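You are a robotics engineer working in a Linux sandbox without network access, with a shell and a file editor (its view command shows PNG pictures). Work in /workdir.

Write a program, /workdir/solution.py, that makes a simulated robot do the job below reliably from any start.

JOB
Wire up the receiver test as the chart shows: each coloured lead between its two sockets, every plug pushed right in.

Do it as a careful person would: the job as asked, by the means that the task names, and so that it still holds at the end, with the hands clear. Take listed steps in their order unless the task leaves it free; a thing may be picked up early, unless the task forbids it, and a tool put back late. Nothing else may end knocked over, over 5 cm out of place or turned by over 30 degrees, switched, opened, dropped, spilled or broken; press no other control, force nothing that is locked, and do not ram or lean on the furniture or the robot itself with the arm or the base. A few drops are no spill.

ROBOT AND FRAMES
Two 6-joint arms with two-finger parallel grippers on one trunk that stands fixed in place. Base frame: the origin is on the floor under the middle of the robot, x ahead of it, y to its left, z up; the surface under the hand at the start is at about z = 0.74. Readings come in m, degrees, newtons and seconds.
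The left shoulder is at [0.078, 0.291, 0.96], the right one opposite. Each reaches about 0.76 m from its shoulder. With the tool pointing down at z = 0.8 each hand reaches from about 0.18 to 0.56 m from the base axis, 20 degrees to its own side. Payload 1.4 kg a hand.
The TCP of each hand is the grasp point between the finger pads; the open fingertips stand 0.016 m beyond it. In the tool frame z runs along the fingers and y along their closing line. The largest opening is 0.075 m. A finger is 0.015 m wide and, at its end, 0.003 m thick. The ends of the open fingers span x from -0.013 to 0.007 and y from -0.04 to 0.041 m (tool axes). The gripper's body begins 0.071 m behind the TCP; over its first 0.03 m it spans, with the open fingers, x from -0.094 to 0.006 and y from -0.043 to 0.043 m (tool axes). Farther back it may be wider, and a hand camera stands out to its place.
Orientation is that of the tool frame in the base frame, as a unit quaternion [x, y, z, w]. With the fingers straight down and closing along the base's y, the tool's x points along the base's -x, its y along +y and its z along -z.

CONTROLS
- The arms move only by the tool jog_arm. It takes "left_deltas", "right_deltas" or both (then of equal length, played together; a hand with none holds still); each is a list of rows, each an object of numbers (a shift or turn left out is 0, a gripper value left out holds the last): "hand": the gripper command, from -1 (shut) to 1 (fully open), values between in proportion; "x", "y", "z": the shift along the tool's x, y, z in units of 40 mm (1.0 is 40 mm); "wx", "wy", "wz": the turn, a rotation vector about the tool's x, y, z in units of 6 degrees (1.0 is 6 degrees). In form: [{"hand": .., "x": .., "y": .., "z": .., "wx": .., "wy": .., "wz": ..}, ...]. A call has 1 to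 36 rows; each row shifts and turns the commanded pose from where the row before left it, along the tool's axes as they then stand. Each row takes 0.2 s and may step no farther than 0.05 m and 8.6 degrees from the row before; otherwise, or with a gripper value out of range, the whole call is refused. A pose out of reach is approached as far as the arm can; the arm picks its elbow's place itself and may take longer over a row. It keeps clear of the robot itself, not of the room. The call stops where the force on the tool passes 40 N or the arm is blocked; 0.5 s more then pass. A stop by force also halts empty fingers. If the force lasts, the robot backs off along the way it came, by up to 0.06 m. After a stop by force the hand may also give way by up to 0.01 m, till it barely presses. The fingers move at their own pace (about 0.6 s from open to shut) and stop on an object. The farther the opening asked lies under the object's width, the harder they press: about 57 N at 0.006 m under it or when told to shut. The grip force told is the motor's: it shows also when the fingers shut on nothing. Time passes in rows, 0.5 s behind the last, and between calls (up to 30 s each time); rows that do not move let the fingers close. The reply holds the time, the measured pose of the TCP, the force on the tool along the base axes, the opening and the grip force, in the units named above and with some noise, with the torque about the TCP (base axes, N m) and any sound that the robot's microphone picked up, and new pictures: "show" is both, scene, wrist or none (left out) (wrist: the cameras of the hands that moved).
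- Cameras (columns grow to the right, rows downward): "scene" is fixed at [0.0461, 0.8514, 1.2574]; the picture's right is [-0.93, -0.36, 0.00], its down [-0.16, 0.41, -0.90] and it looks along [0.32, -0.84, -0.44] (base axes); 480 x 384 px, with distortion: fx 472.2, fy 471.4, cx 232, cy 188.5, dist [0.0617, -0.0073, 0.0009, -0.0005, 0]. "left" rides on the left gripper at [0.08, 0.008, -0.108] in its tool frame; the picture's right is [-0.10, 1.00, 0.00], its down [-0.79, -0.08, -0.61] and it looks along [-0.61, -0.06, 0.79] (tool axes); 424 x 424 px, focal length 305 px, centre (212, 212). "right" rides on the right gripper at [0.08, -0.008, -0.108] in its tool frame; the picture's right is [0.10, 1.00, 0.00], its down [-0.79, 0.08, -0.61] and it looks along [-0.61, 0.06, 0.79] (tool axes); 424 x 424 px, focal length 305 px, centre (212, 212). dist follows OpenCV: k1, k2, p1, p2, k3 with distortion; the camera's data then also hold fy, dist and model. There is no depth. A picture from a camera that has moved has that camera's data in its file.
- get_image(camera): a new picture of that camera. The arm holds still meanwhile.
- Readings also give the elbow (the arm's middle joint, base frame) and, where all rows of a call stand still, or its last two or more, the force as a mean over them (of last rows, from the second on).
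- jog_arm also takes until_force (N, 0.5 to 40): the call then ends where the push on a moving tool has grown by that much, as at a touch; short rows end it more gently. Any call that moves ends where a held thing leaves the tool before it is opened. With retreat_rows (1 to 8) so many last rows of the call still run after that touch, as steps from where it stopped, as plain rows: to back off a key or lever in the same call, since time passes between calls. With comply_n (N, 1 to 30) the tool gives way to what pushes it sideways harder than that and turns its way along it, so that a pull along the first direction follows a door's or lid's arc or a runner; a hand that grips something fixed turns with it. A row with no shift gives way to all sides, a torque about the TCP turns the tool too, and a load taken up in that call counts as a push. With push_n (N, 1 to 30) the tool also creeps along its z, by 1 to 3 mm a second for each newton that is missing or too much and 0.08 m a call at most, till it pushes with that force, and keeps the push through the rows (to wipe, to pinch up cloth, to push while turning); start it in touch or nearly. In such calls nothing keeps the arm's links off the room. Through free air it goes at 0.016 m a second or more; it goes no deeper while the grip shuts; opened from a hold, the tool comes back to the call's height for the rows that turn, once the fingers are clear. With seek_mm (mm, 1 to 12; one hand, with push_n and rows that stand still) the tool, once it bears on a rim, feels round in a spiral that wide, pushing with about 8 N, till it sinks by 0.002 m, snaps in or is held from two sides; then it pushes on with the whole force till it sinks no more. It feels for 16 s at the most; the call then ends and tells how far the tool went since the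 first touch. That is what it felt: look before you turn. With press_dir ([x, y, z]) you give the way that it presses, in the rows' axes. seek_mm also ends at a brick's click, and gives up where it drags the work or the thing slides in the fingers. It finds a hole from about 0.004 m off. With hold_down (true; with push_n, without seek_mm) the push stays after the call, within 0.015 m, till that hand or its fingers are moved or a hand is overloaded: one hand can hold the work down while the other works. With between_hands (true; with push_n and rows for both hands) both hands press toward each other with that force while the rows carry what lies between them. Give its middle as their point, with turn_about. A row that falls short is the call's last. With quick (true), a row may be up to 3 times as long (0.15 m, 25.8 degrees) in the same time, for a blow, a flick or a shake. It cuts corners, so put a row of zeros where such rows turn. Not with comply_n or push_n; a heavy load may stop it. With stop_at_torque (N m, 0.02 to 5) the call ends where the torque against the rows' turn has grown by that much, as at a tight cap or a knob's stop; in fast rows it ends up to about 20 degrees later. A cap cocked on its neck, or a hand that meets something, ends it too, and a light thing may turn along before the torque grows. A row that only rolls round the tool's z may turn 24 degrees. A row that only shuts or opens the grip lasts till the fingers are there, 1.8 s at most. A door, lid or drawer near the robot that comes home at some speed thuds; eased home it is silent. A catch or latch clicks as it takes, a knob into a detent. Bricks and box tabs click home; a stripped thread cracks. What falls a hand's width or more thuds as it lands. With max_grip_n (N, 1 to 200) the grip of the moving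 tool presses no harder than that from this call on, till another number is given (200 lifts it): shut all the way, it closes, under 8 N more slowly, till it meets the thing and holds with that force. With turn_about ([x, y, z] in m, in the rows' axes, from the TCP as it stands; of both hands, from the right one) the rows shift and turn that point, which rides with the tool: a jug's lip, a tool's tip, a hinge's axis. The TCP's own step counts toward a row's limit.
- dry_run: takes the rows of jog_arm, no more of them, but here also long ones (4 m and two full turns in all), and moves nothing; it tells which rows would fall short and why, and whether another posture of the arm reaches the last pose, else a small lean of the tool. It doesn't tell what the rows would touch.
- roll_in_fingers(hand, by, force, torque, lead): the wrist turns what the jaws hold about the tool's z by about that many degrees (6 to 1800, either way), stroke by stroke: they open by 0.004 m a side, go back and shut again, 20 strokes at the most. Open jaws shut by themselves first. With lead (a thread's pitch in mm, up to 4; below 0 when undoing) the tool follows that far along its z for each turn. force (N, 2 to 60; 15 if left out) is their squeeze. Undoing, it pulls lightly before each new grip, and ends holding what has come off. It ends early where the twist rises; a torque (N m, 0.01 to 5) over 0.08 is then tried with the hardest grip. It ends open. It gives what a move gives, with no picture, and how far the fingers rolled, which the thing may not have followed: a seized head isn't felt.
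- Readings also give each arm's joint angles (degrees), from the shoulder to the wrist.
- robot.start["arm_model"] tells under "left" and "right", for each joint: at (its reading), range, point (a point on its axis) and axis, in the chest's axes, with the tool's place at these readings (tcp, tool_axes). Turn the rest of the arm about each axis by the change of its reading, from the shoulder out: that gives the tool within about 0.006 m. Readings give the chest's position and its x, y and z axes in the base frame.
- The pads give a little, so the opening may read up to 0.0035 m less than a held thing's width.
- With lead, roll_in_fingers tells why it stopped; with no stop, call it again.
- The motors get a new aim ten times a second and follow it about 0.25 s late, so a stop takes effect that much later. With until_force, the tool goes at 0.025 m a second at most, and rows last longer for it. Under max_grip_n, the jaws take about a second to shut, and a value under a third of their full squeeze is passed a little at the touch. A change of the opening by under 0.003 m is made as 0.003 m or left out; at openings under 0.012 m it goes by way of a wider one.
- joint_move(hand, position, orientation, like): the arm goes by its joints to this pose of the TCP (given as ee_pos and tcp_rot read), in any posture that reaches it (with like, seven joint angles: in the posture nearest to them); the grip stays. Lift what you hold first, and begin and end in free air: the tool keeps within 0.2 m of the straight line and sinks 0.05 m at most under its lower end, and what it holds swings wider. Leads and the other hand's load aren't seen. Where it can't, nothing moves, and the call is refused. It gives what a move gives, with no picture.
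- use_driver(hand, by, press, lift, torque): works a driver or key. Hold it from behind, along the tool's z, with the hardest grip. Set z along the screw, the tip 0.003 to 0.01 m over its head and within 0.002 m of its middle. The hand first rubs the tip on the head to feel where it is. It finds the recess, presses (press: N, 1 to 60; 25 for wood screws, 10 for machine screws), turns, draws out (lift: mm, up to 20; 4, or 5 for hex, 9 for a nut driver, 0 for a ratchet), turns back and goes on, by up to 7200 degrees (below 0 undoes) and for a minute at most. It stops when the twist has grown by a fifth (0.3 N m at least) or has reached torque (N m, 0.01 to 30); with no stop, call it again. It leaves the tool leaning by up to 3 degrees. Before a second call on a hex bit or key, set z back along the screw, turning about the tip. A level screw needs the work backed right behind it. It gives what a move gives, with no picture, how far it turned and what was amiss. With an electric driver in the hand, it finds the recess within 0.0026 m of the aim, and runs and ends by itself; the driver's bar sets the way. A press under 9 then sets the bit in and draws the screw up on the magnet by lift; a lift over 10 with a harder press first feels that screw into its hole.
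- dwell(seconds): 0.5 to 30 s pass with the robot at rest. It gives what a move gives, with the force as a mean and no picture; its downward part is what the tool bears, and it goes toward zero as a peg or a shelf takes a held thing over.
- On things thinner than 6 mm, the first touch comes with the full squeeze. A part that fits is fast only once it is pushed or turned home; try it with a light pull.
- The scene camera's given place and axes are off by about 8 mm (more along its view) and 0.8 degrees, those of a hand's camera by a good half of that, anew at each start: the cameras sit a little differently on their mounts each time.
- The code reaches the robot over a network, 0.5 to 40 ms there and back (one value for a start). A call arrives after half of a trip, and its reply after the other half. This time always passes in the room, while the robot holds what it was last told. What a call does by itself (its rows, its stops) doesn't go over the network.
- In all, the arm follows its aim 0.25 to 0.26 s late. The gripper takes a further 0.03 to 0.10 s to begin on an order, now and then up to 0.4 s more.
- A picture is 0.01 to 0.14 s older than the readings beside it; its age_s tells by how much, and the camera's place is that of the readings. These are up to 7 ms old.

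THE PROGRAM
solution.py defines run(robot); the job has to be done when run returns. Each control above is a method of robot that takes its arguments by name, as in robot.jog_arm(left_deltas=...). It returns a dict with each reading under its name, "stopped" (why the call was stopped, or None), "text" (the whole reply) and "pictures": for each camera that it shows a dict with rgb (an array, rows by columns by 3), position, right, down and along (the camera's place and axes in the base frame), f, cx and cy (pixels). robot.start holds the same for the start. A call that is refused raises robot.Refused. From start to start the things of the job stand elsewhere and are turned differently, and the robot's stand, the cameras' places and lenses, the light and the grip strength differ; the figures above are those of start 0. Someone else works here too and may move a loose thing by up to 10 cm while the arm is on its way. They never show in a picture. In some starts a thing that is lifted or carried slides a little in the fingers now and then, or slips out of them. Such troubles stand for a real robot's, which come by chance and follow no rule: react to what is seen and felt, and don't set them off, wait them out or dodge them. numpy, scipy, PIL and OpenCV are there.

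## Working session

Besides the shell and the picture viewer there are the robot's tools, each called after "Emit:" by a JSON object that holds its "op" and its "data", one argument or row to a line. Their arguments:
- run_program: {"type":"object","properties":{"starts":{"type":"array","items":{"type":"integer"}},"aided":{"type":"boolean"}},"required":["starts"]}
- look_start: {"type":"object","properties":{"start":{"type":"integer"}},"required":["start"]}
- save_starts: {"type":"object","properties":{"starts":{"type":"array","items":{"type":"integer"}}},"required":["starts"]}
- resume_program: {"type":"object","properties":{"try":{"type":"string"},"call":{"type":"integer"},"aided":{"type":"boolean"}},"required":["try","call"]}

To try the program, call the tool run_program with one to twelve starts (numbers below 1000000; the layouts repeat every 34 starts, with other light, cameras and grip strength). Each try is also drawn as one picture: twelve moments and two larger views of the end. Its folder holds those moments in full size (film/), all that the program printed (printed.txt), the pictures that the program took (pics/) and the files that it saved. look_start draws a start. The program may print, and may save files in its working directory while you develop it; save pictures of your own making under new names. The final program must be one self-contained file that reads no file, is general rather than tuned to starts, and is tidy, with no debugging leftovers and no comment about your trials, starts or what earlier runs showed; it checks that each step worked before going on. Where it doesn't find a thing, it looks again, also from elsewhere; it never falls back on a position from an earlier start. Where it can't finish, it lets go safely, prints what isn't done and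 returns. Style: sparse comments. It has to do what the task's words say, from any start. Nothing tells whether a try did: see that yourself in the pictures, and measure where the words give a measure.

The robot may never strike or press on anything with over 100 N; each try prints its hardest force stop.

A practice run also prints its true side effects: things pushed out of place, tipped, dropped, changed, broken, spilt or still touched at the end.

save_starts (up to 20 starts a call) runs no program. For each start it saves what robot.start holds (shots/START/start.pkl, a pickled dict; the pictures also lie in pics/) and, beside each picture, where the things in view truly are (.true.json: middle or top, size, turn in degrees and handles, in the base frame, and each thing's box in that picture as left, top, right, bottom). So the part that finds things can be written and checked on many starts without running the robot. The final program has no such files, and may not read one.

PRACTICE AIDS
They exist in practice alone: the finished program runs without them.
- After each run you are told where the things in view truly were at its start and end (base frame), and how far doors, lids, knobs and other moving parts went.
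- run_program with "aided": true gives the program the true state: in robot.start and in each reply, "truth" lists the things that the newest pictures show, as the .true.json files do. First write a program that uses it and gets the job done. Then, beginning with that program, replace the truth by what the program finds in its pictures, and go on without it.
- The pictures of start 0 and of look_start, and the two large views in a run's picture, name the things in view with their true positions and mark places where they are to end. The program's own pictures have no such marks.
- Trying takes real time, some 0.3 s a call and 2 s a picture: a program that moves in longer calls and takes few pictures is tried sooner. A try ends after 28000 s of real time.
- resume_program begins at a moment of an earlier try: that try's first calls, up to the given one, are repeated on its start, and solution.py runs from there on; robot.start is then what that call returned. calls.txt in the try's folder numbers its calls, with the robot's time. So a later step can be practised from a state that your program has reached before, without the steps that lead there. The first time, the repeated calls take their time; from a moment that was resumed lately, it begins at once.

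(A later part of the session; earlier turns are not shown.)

View /workdir/v/end.png

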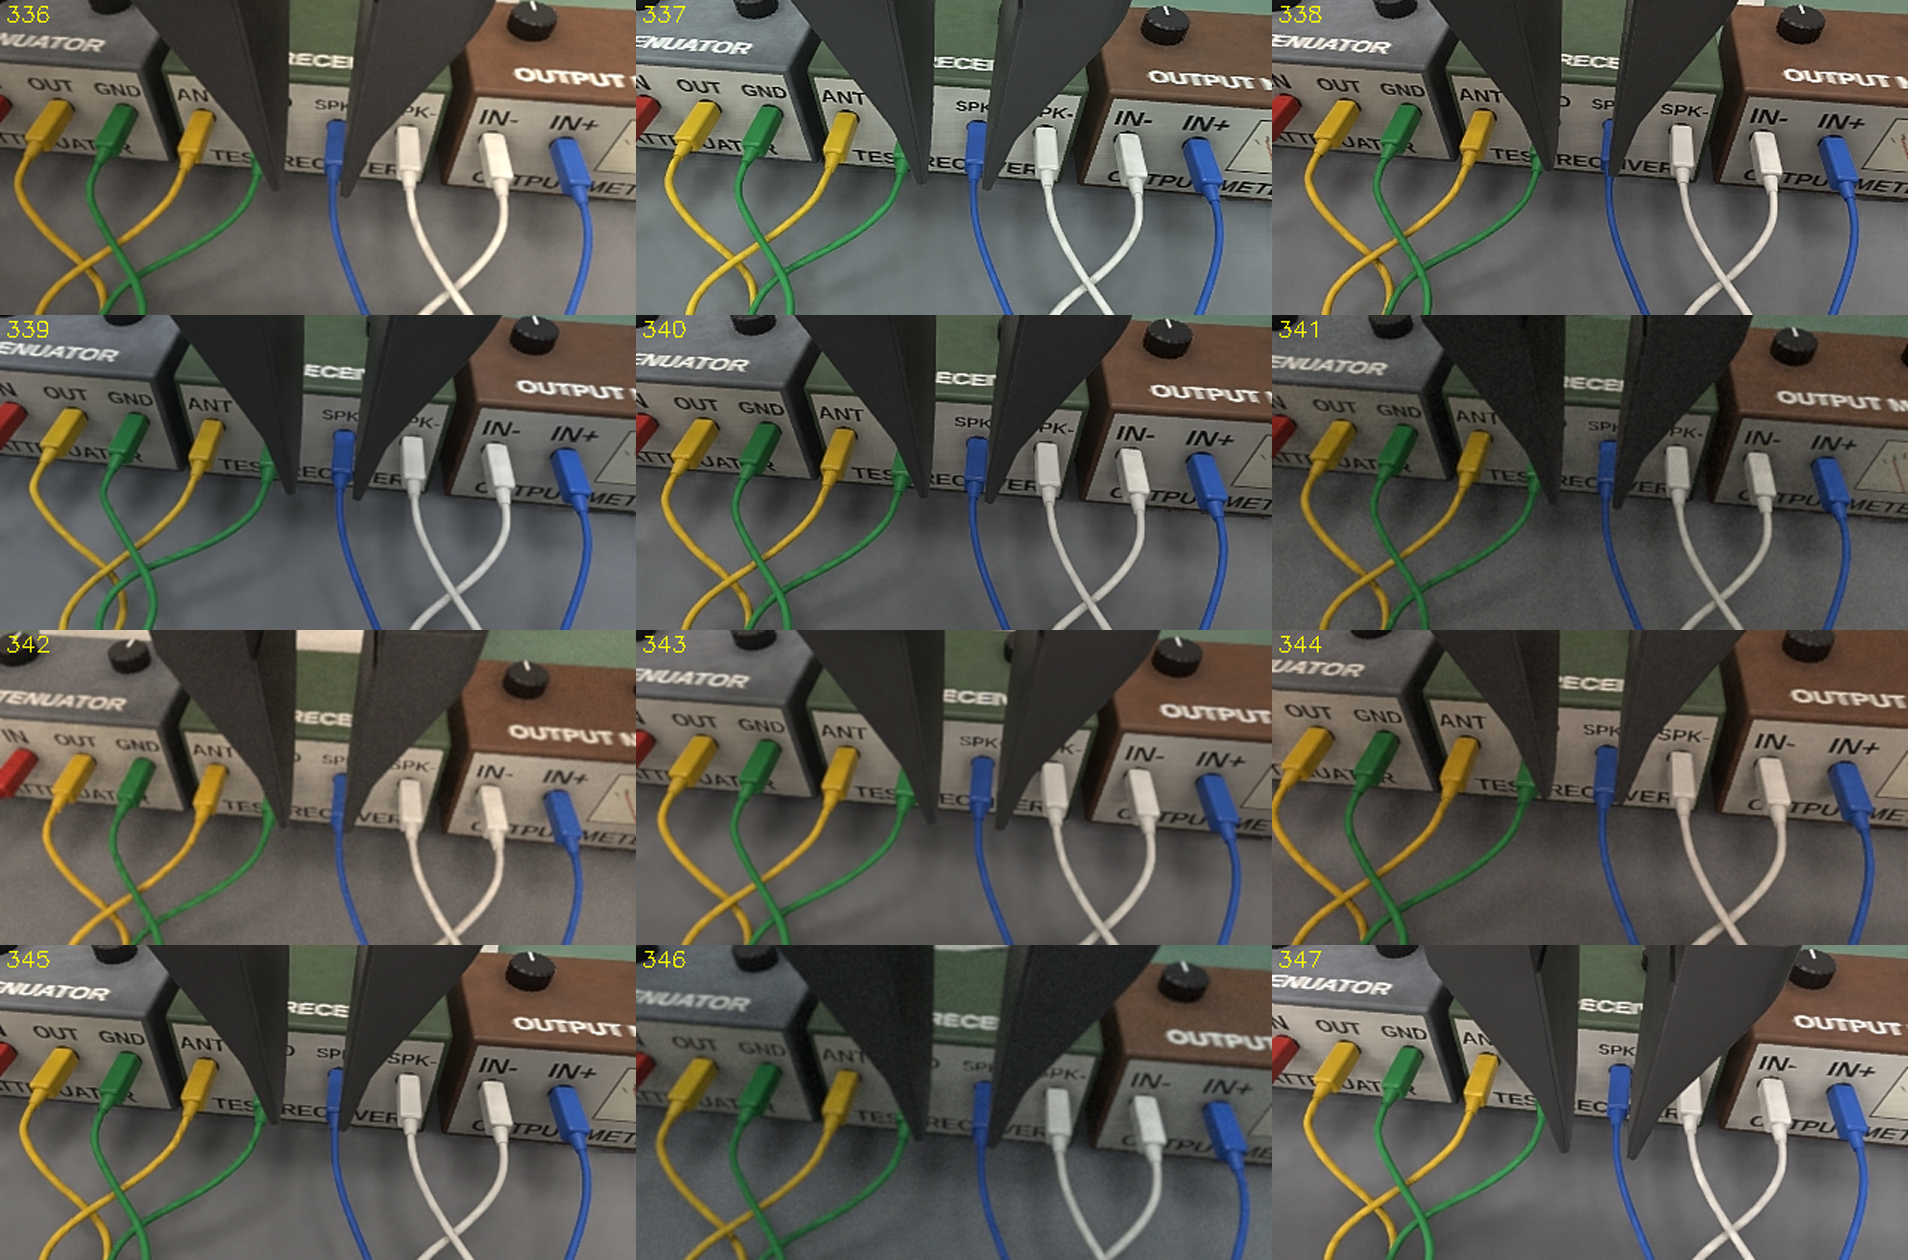

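Emit:
{"op": "run_program", "data": {
  "starts": [348,349,350,351,352,353,354,355,356,357,358]
}}

```text
start 348: the program ran to its end; ended at 456 s after 283 calls; force stops 0; side effects: none; picture: runs/043_start348/film.png
truly, at the start (base frame, m): red test lead middle [0.344, 0.351, 0.753]; red banana plug middle [0.431, 0.381, 0.756], turned -89.0 degrees; red banana plug middle [0.432, 0.323, 0.756], turned -89.0 degrees; black test lead middle [0.348, 0.131, 0.753]; black banana plug middle [0.435, 0.161, 0.756], turned -89.0 degrees; black banana plug middle [0.436, 0.103, 0.756], turned -89.0 degrees; yellow test lead middle [0.346, 0.241, 0.753]; yellow banana plug middle [0.433, 0.271, 0.756], turned -89.0 degrees; yellow banana plug middle [0.434, 0.213, 0.756], turned -89.0 degrees; green test lead middle [0.351, -0.089, 0.753]; green banana plug middle [0.438, -0.059, 0.756], turned -89.0 degrees; green banana plug middle [0.439, -0.117, 0.756], turned -89.0 degrees; blue test lead middle [0.349, 0.021, 0.753]; blue banana plug middle [0.436, 0.051, 0.756], turned -89.0 degrees; blue banana plug middle [0.437, -0.007, 0.756], turned -89.0 degrees; white test lead middle [0.353, -0.199, 0.753]
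truly, at the end (base frame, m): red test lead middle [0.412, 0.244, 0.799]; red banana plug middle [0.486, 0.182, 0.802], turned -89.0 degrees; red banana plug middle [0.484, 0.31, 0.802], turned -89.0 degrees; black test lead middle [0.4, 0.244, 0.786]; black banana plug middle [0.485, 0.27, 0.802], turned -89.0 degrees; black banana plug middle [0.486, 0.222, 0.802], turned -89.0 degrees; yellow test lead middle [0.413, 0.093, 0.789]; yellow banana plug middle [0.488, 0.054, 0.802], turned -89.0 degrees; yellow banana plug middle [0.487, 0.142, 0.802], turned -89.0 degrees; green test lead middle [0.413, 0.06, 0.793]; green banana plug middle [0.489, 0.014, 0.802], turned -90.0 degrees; green banana plug middle [0.488, 0.102, 0.802], turned -89.0 degrees; blue test lead middle [0.409, -0.091, 0.791]; blue banana plug middle [0.49, -0.026, 0.802], turned -89.0 degrees; blue banana plug middle [0.492, -0.154, 0.802], turned -89.0 degrees; white test lead middle [0.41, -0.087, 0.794]
12 of 12 plugs are pushed home.

start 349: the program ran to its end; ended at 436 s after 268 calls; force stops 0; side effects: none; picture: runs/043_start349/film.png
truly, at the start (base frame, m): red test lead middle [0.348, 0.216, 0.753]; red banana plug middle [0.435, 0.246, 0.756], turned -89.0 degrees; red banana plug middle [0.435, 0.188, 0.756], turned -89.0 degrees; black test lead middle [0.35, -0.004, 0.753]; black banana plug middle [0.437, 0.026, 0.756], turned -89.0 degrees; black banana plug middle [0.438, -0.032, 0.756], turned -89.0 degrees; yellow test lead middle [0.349, 0.106, 0.753]; yellow banana plug middle [0.436, 0.136, 0.756], turned -89.0 degrees; yellow banana plug middle [0.437, 0.078, 0.756], turned -89.0 degrees; green test lead middle [0.353, -0.224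, 0.753]; green banana plug middle [0.44, -0.194, 0.756], turned -89.0 degrees; green banana plug middle [0.441, -0.252, 0.756], turned -89.0 degrees; blue test lead middle [0.352, -0.114, 0.753]; blue banana plug middle [0.439, -0.084, 0.756], turned -89.0 degrees; blue banana plug middle [0.44, -0.142, 0.756], turned -89.0 degrees; white test lead middle [0.354, -0.334, 0.753]
truly, at the end (base frame, m): red test lead middle [0.415, 0.111, 0.792]; red banana plug middle [0.49, 0.047, 0.802], turned -90.0 degrees; red banana plug middle [0.488, 0.174, 0.802], turned -89.0 degrees; black test lead middle [0.405, 0.095, 0.791]; black banana plug middle [0.489, 0.134, 0.802], turned -89.0 degrees; black banana plug middle [0.489, 0.087, 0.802], turned -89.0 degrees; yellow test lead middle [0.416, -0.042, 0.789]; yellow banana plug middle [0.491, -0.081, 0.802], turned -90.0 degrees; yellow banana plug middle [0.49, 0.007, 0.802], turned -89.0 degrees; green test lead middle [0.416, -0.075, 0.792]; green banana plug middle [0.492, -0.121, 0.802], turned -90.0 degrees; green banana plug middle [0.491, -0.033, 0.802], turned -89.0 degrees; blue test lead middle [0.411, -0.226, 0.791]; blue banana plug middle [0.492, -0.162, 0.802], turned -89.0 degrees; blue banana plug middle [0.494, -0.289, 0.802], turned -90.0 degrees; white test lead middle [0.412, -0.221, 0.794]
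12 of 12 plugs are pushed home.

start 350: the program ran to its end; ended at 435 s after 275 calls; force stops 0; side effects: none; picture: runs/043_start350/film.png
truly, at the start (base frame, m): red test lead middle [0.341, 0.213, 0.753]; red banana plug middle [0.429, 0.242, 0.756], turned -90.0 degrees; red banana plug middle [0.429, 0.184, 0.756], turned -90.0 degrees; black test lead middle [0.34, -0.007, 0.753]; black banana plug middle [0.428, 0.022, 0.756], turned -90.0 degrees; black banana plug middle [0.427, -0.036, 0.756], turned -90.0 degrees; yellow test lead middle [0.341, 0.103, 0.753]; yellow banana plug middle [0.428, 0.132, 0.756], turned -90.0 degrees; yellow banana plug middle [0.428, 0.074, 0.756], turned -90.0 degrees; green test lead middle [0.339, -0.227, 0.753]; green banana plug middle [0.426, -0.198, 0.756], turned -90.0 degrees; green banana plug middle [0.426, -0.256, 0.756], turned -90.0 degrees; blue test lead middle [0.339, -0.117, 0.753]; blue banana plug middle [0.427, -0.088, 0.756], turned -90.0 degrees; blue banana plug middle [0.427, -0.146, 0.756], turned -90.0 degrees; white test lead middle [0.338, -0.337, 0.753]
truly, at the end (base frame, m): red test lead middle [0.407, 0.105, 0.799]; red banana plug middle [0.48, 0.042, 0.802], turned -90.0 degrees; red banana plug middle [0.48, 0.169, 0.802], turned -90.0 degrees; black test lead middle [0.395, 0.106, 0.786]; black banana plug middle [0.48, 0.13, 0.802], turned -90.0 degrees; black banana plug middle [0.48, 0.082, 0.802], turned -90.0 degrees; yellow test lead middle [0.405, -0.045, 0.789]; yellow banana plug middle [0.479, -0.086, 0.802], turned -91.0 degrees; yellow banana plug middle [0.48, 0.002, 0.802], turned -90.0 degrees; green test lead middle [0.404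, -0.079, 0.792]; green banana plug middle [0.479, -0.126, 0.802], turned -91.0 degrees; green banana plug middle [0.479, -0.038, 0.802], turned -90.0 degrees; blue test lead middle [0.397, -0.23, 0.791]; blue banana plug middle [0.479, -0.167, 0.802], turned -90.0 degrees; blue banana plug middle [0.478, -0.294, 0.802], turned -91.0 degrees; white test lead middle [0.398, -0.225, 0.794]
12 of 12 plugs are pushed home.

start 351: the program ran to its end; ended at 547 s after 354 calls; force stops 0; side effects: none; picture: runs/043_start351/film.png
truly, at the start (base frame, m): red test lead middle [0.235, 0.236, 0.753]; red banana plug middle [0.322, 0.266, 0.756], turned -89.0 degrees; red banana plug middle [0.323, 0.208, 0.756], turned -89.0 degrees; black test lead middle [0.239, 0.016, 0.753]; black banana plug middle [0.326, 0.046, 0.756], turned -89.0 degrees; black banana plug middle [0.327, -0.012, 0.756], turned -89.0 degrees; yellow test lead middle [0.237, 0.126, 0.753]; yellow banana plug middle [0.324, 0.156, 0.756], turned -89.0 degrees; yellow banana plug middle [0.325, 0.098, 0.756], turned -89.0 degrees; green test lead middle [0.242, -0.204, 0.753]; green banana plug middle [0.329, -0.174, 0.756], turned -89.0 degrees; green banana plug middle [0.33, -0.232, 0.756], turned -89.0 degrees; blue test lead middle [0.241, -0.094, 0.753]; blue banana plug middle [0.328, -0.064, 0.756], turned -89.0 degrees; blue banana plug middle [0.329, -0.122, 0.756], turned -89.0 degrees; white test lead middle [0.244, -0.314, 0.753]
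truly, at the end (base frame, m): red test lead middle [0.305, 0.128, 0.798]; red banana plug middle [0.378, 0.067, 0.802], turned -89.0 degrees; red banana plug middle [0.375, 0.195, 0.802], turned -88.0 degrees; black test lead middle [0.292, 0.129, 0.786]; black banana plug middle [0.376, 0.155, 0.802], turned -89.0 degrees; black banana plug middle [0.377, 0.107, 0.802], turned -89.0 degrees; yellow test lead middle [0.305, -0.021, 0.789]; yellow banana plug middle [0.38, -0.061, 0.802], turned -89.0 degrees; yellow banana plug middle [0.379, 0.027, 0.802], turned -89.0 degrees; green test lead middle [0.305, -0.055, 0.793]; green banana plug middle [0.381, -0.101, 0.802], turned -89.0 degrees; green banana plug middle [0.379, -0.013, 0.802], turned -89.0 degrees; blue test lead middle [0.301, -0.206, 0.79]; blue banana plug middle [0.382, -0.141, 0.802], turned -89.0 degrees; blue banana plug middle [0.384, -0.268, 0.802], turned -89.0 degrees; white test lead middle [0.302, -0.201, 0.793]
12 of 12 plugs are pushed home.

start 352: the program ran to its end; ended at 439 s after 278 calls; force stops 0; side effects: none; picture: runs/043_start352/film.png
truly, at the start (base frame, m): red test lead middle [0.295, 0.212, 0.753]; red banana plug middle [0.383, 0.24, 0.756], turned -91.0 degrees; red banana plug middle [0.382, 0.182, 0.756], turned -91.0 degrees; black test lead middle [0.293, -0.008, 0.753]; black banana plug middle [0.381, 0.02, 0.756], turned -91.0 degrees; black banana plug middle [0.38, -0.038, 0.756], turned -91.0 degrees; yellow test lead middle [0.294, 0.102, 0.753]; yellow banana plug middle [0.382, 0.13, 0.756], turned -91.0 degrees; yellow banana plug middle [0.381, 0.072, 0.756], turned -91.0 degrees; green test lead middle [0.291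, -0.228, 0.753]; green banana plug middle [0.379, -0.2, 0.756], turned -91.0 degrees; green banana plug middle [0.378, -0.258, 0.756], turned -91.0 degrees; blue test lead middle [0.292, -0.118, 0.753]; blue banana plug middle [0.38, -0.09, 0.756], turned -91.0 degrees; blue banana plug middle [0.379, -0.148, 0.756], turned -91.0 degrees; white test lead middle [0.29, -0.338, 0.753]
truly, at the end (base frame, m): red test lead middle [0.36, 0.104, 0.799]; red banana plug middle [0.433, 0.04, 0.802], turned -91.0 degrees; red banana plug middle [0.434, 0.168, 0.802], turned -90.0 degrees; black test lead middle [0.348, 0.104, 0.786]; black banana plug middle [0.434, 0.128, 0.802], turned -90.0 degrees; black banana plug middle [0.433, 0.08, 0.802], turned -91.0 degrees; yellow test lead middle [0.358, -0.046, 0.789]; yellow banana plug middle [0.432, -0.088, 0.802], turned -91.0 degrees; yellow banana plug middle [0.432, 0.0, 0.802], turned -90.0 degrees; green test lead middle [0.356, -0.08, 0.792]; green banana plug middle [0.431, -0.128, 0.802], turned -91.0 degrees; green banana plug middle [0.432, -0.04, 0.802], turned -90.0 degrees; blue test lead middle [0.349, -0.231, 0.791]; blue banana plug middle [0.431, -0.168, 0.802], turned -90.0 degrees; blue banana plug middle [0.43, -0.295, 0.802], turned -91.0 degrees; white test lead middle [0.35, -0.226, 0.794]
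12 of 12 plugs are pushed home.

start 353: the program ran to its end; ended at 426 s after 266 calls; force stops 0; side effects: none; picture: runs/043_start353/film.png
truly, at the start (base frame, m): red test lead middle [0.299, 0.14, 0.753]; red banana plug middle [0.386, 0.169, 0.756], turned -90.0 degrees; red banana plug middle [0.386, 0.111, 0.756], turned -90.0 degrees; black test lead middle [0.299, -0.08, 0.753]; black banana plug middle [0.386, -0.051, 0.756], turned -90.0 degrees; black banana plug middle [0.386, -0.109, 0.756], turned -90.0 degrees; yellow test lead middle [0.299, 0.03, 0.753]; yellow banana plug middle [0.386, 0.059, 0.756], turned -90.0 degrees; yellow banana plug middle [0.386, 0.001, 0.756], turned -90.0 degrees; green test lead middle [0.299, -0.3, 0.753]; green banana plug middle [0.386, -0.271, 0.756], turned -90.0 degrees; green banana plug middle [0.386, -0.329, 0.756], turned -90.0 degrees; blue test lead middle [0.299, -0.19, 0.753]; blue banana plug middle [0.386, -0.161, 0.756], turned -90.0 degrees; blue banana plug middle [0.386, -0.219, 0.756], turned -90.0 degrees; white test lead middle [0.299, -0.41, 0.753]
truly, at the end (base frame, m): red test lead middle [0.365, 0.032, 0.799]; red banana plug middle [0.438, -0.031, 0.802], turned -90.0 degrees; red banana plug middle [0.438, 0.096, 0.802], turned -90.0 degrees; black test lead middle [0.353, 0.032, 0.786]; black banana plug middle [0.438, 0.057, 0.802], turned -90.0 degrees; black banana plug middle [0.438, 0.008, 0.802], turned -90.0 degrees; yellow test lead middle [0.364, -0.119, 0.788]; yellow banana plug middle [0.438, -0.159, 0.802], turned -90.0 degrees; yellow banana plug middle [0.438, -0.072, 0.802], turned -89.0 degrees; green test lead middle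 [0.363, -0.152, 0.792]; green banana plug middle [0.438, -0.199, 0.802], turned -90.0 degrees; green banana plug middle [0.438, -0.112, 0.802], turned -90.0 degrees; blue test lead middle [0.356, -0.303, 0.791]; blue banana plug middle [0.438, -0.24, 0.802], turned -90.0 degrees; blue banana plug middle [0.438, -0.367, 0.802], turned -90.0 degrees; white test lead middle [0.358, -0.298, 0.794]
12 of 12 plugs are pushed home.

start 354: the program ran to its end; ended at 439 s after 276 calls; force stops 0; side effects: none; picture: runs/043_start354/film.png
truly, at the start (base frame, m): red test lead middle [0.337, 0.161, 0.753]; red banana plug middle [0.423, 0.193, 0.756], turned -88.0 degrees; red banana plug middle [0.425, 0.135, 0.756], turned -88.0 degrees; black test lead middle [0.344, -0.059, 0.753]; black banana plug middle [0.431, -0.027, 0.756], turned -88.0 degrees; black banana plug middle [0.433, -0.085, 0.756], turned -88.0 degrees; yellow test lead middle [0.341, 0.051, 0.753]; yellow banana plug middle [0.427, 0.083, 0.756], turned -88.0 degrees; yellow banana plug middle [0.429, 0.025, 0.756], turned -88.0 degrees; green test lead middle [0.352, -0.279, 0.753]; green banana plug middle [0.438, -0.247, 0.756], turned -88.0 degrees; green banana plug middle [0.44, -0.305, 0.756], turned -88.0 degrees; blue test lead middle [0.348, -0.169, 0.753]; blue banana plug middle [0.434, -0.137, 0.756], turned -88.0 degrees; blue banana plug middle [0.436, -0.195, 0.756], turned -88.0 degrees; white test lead middle [0.355, -0.389, 0.753]
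truly, at the end (base frame, m): red test lead middle [0.407, 0.055, 0.799]; red banana plug middle [0.482, -0.005, 0.802], turned -88.0 degrees; red banana plug middle [0.478, 0.122, 0.802], turned -88.0 degrees; black test lead middle [0.395, 0.055, 0.786]; black banana plug middle [0.479, 0.082, 0.802], turned -88.0 degrees; black banana plug middle [0.481, 0.034, 0.802], turned -88.0 degrees; yellow test lead middle [0.411, -0.096, 0.788]; yellow banana plug middle [0.486, -0.134, 0.802], turned -88.0 degrees; yellow banana plug middle [0.483, -0.046, 0.802], turned -88.0 degrees; green test lead middle [0.411, -0.129, 0.793]; green banana plug middle [0.488, -0.173, 0.802], turned -88.0 degrees; green banana plug middle [0.485, -0.086, 0.802], turned -88.0 degrees; blue test lead middle [0.409, -0.28, 0.791]; blue banana plug middle [0.489, -0.214, 0.802], turned -88.0 degrees; blue banana plug middle [0.493, -0.341, 0.802], turned -89.0 degrees; white test lead middle [0.411, -0.275, 0.794]
12 of 12 plugs are pushed home.

start 355: the program ran to its end; ended at 419 s after 268 calls; force stops 0; side effects: none; picture: runs/043_start355/film.png
truly, at the start (base frame, m): red test lead middle [0.333, 0.256, 0.753]; red banana plug middle [0.423, 0.278, 0.756], turned -94.0 degrees; red banana plug middle [0.418, 0.221, 0.756], turned -94.0 degrees; black test lead middle [0.318, 0.036, 0.753]; black banana plug middle [0.407, 0.059, 0.756], turned -94.0 degrees; black banana plug middle [0.403, 0.001, 0.756], turned -94.0 degrees; yellow test lead middle [0.325, 0.146, 0.753]; yellow banana plug middle [0.415, 0.169, 0.756], turned -94.0 degrees; yellow banana plug middle [0.411, 0.111, 0.756], turned -94.0 degrees; green test lead middle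 [0.302, -0.183, 0.753]; green banana plug middle [0.391, -0.16, 0.756], turned -94.0 degrees; green banana plug middle [0.387, -0.218, 0.756], turned -94.0 degrees; blue test lead middle [0.31, -0.073, 0.753]; blue banana plug middle [0.399, -0.051, 0.756], turned -94.0 degrees; blue banana plug middle [0.395, -0.109, 0.756], turned -94.0 degrees; white test lead middle [0.294, -0.293, 0.753]
truly, at the end (base frame, m): red test lead middle [0.391, 0.146, 0.792]; red banana plug middle [0.46, 0.075, 0.802], turned -95.0 degrees; red banana plug middle [0.47, 0.203, 0.802], turned -94.0 degrees; black test lead middle [0.38, 0.131, 0.791]; black banana plug middle [0.467, 0.163, 0.802], turned -94.0 degrees; black banana plug middle [0.463, 0.115, 0.802], turned -94.0 degrees; yellow test lead middle [0.38, -0.007, 0.789]; yellow banana plug middle [0.451, -0.052, 0.802], turned -94.0 degrees; yellow banana plug middle [0.458, 0.035, 0.802], turned -94.0 degrees; green test lead middle [0.377, -0.04, 0.792]; green banana plug middle [0.448, -0.092, 0.802], turned -95.0 degrees; green banana plug middle [0.455, -0.005, 0.802], turned -94.0 degrees; blue test lead middle [0.359, -0.19, 0.791]; blue banana plug middle [0.446, -0.133, 0.802], turned -94.0 degrees; blue banana plug middle [0.436, -0.26, 0.802], turned -94.0 degrees; white test lead middle [0.361, -0.186, 0.794]
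12 of 12 plugs are pushed home.

start 356: the program ran to its end; ended at 517 s after 302 calls; force stops 0; side effects: none; picture: runs/043_start356/film.png
truly, at the start (base frame, m): red test lead middle [0.359, 0.321, 0.753]; red banana plug middle [0.447, 0.347, 0.756], turned -92.0 degrees; red banana plug middle [0.445, 0.289, 0.756], turned -92.0 degrees; black test lead middle [0.35, 0.101, 0.753]; black banana plug middle [0.439, 0.127, 0.756], turned -92.0 degrees; black banana plug middle [0.436, 0.069, 0.756], turned -92.0 degrees; yellow test lead middle [0.354, 0.211, 0.753]; yellow banana plug middle [0.443, 0.237, 0.756], turned -92.0 degrees; yellow banana plug middle [0.441, 0.179, 0.756], turned -92.0 degrees; green test lead middle [0.342, -0.119, 0.753]; green banana plug middle [0.43, -0.093, 0.756], turned -92.0 degrees; green banana plug middle [0.428, -0.151, 0.756], turned -92.0 degrees; blue test lead middle [0.346, -0.009, 0.753]; blue banana plug middle [0.435, 0.017, 0.756], turned -92.0 degrees; blue banana plug middle [0.432, -0.041, 0.756], turned -92.0 degrees; white test lead middle [0.338, -0.229, 0.753]
truly, at the end (base frame, m): red test lead middle [0.42, 0.213, 0.792]; red banana plug middle [0.492, 0.145, 0.802], turned -93.0 degrees; red banana plug middle [0.497, 0.272, 0.802], turned -92.0 degrees; black test lead middle [0.409, 0.197, 0.791]; black banana plug middle [0.495, 0.233, 0.802], turned -92.0 degrees; black banana plug middle [0.493, 0.185, 0.802], turned -92.0 degrees; yellow test lead middle [0.414, 0.061, 0.789]; yellow banana plug middle [0.487, 0.017, 0.802], turned -93.0 degrees; green test lead middle [0.412, 0.027, 0.792]; green banana plug middle [0.485, -0.023, 0.802], turned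 -93.0 degrees; green banana plug middle [0.489, 0.065, 0.802], turned -92.0 degrees; blue test lead middle [0.4, -0.124, 0.791]; blue banana plug middle [0.484, -0.063, 0.802], turned -92.0 degrees; blue banana plug middle [0.479, -0.191, 0.802], turned -92.0 degrees; white test lead middle [0.401, -0.119, 0.794]; white banana plug middle [0.48, -0.151, 0.802], turned -92.0 degrees
Planning anew: the blue plug did not go in.
12 of 12 plugs are pushed home.

start 357: the program ran to its end; ended at 400 s after 263 calls; force stops 0; side effects: none; picture: runs/043_start357/film.png
truly, at the start (base frame, m): red test lead middle [0.297, 0.303, 0.753]; red banana plug middle [0.385, 0.331, 0.756], turned -90.0 degrees; red banana plug middle [0.385, 0.273, 0.756], turned -90.0 degrees; black test lead middle [0.296, 0.083, 0.753]; black banana plug middle [0.384, 0.111, 0.756], turned -90.0 degrees; black banana plug middle [0.383, 0.053, 0.756], turned -90.0 degrees; yellow test lead middle [0.297, 0.193, 0.753]; yellow banana plug middle [0.384, 0.221, 0.756], turned -90.0 degrees; yellow banana plug middle [0.384, 0.163, 0.756], turned -90.0 degrees; green test lead middle [0.294, -0.137, 0.753]; green banana plug middle [0.382, -0.109, 0.756], turned -90.0 degrees; green banana plug middle [0.382, -0.167, 0.756], turned -90.0 degrees; blue test lead middle [0.295, -0.027, 0.753]; blue banana plug middle [0.383, 0.001, 0.756], turned -90.0 degrees; blue banana plug middle [0.382, -0.057, 0.756], turned -90.0 degrees; white test lead middle [0.294, -0.247, 0.753]
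truly, at the end (base frame, m): red test lead middle [0.363, 0.194, 0.799]; red banana plug middle [0.436, 0.131, 0.802], turned -91.0 degrees; red banana plug middle [0.436, 0.258, 0.802], turned -90.0 degrees; black test lead middle [0.351, 0.194, 0.786]; black banana plug middle [0.436, 0.218, 0.802], turned -90.0 degrees; black banana plug middle [0.436, 0.171, 0.802], turned -90.0 degrees; yellow test lead middle [0.361, 0.044, 0.788]; yellow banana plug middle [0.435, 0.003, 0.802], turned -91.0 degrees; yellow banana plug middle [0.435, 0.091, 0.802], turned -90.0 degrees; green test lead middle [0.359, 0.01, 0.792]; green banana plug middle [0.434, -0.037, 0.802], turned -91.0 degrees; green banana plug middle [0.435, 0.051, 0.802], turned -90.0 degrees; blue test lead middle [0.352, -0.141, 0.791]; blue banana plug middle [0.434, -0.077, 0.802], turned -90.0 degrees; blue banana plug middle [0.433, -0.205, 0.802], turned -91.0 degrees; white test lead middle [0.353, -0.136, 0.794]
12 of 12 plugs are pushed home.

start 358: the program ran to its end; ended at 472 s after 287 calls; force stops 0; side effects: none; picture: runs/043_start358/film.png
truly, at the start (base frame, m): red test lead middle [0.271, 0.362, 0.753]; red banana plug middle [0.36, 0.386, 0.756], turned -93.0 degrees; red banana plug middle [0.356, 0.328, 0.756], turned -93.0 degrees; black test lead middle [0.258, 0.142, 0.753]; black banana plug middle [0.347, 0.166, 0.756], turned -93.0 degrees; black banana plug middle [0.344, 0.108, 0.756], turned -93.0 degrees; yellow test lead middle [0.265, 0.252, 0.753]; yellow banana plug middle [0.353, 0.276, 0.756], turned -93.0 degrees; yellow banana plug middle [0.35, 0.218, 0.756], turned -93.0 degrees; green test lead middle [0.246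, -0.078, 0.753]; green banana plug middle [0.335, -0.054, 0.756], turned -93.0 degrees; green banana plug middle [0.332, -0.112, 0.756], turned -93.0 degrees; blue test lead middle [0.252, 0.032, 0.753]; blue banana plug middle [0.341, 0.056, 0.756], turned -93.0 degrees; blue banana plug middle [0.338, -0.002, 0.756], turned -93.0 degrees; white test lead middle [0.24, -0.187, 0.753]
truly, at the end (base frame, m): red test lead middle [0.331, 0.25, 0.799]; red banana plug middle [0.401, 0.183, 0.802], turned -93.0 degrees; red banana plug middle [0.407, 0.31, 0.802], turned -93.0 degrees; black test lead middle [0.319, 0.251, 0.786]; black banana plug middle [0.405, 0.271, 0.802], turned -93.0 degrees; black banana plug middle [0.403, 0.223, 0.802], turned -93.0 degrees; yellow test lead middle [0.321, 0.1, 0.789]; yellow banana plug middle [0.393, 0.055, 0.802], turned -94.0 degrees; yellow banana plug middle [0.398, 0.143, 0.802], turned -93.0 degrees; green test lead middle [0.318, 0.066, 0.792]; green banana plug middle [0.391, 0.016, 0.802], turned -94.0 degrees; green banana plug middle [0.396, 0.103, 0.802], turned -93.0 degrees; blue test lead middle [0.303, -0.084, 0.791]; blue banana plug middle [0.389, -0.025, 0.802], turned -93.0 degrees; blue banana plug middle [0.382, -0.152, 0.802], turned -94.0 degrees; white test lead middle [0.305, -0.079, 0.794]
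12 of 12 plugs are pushed home.
```

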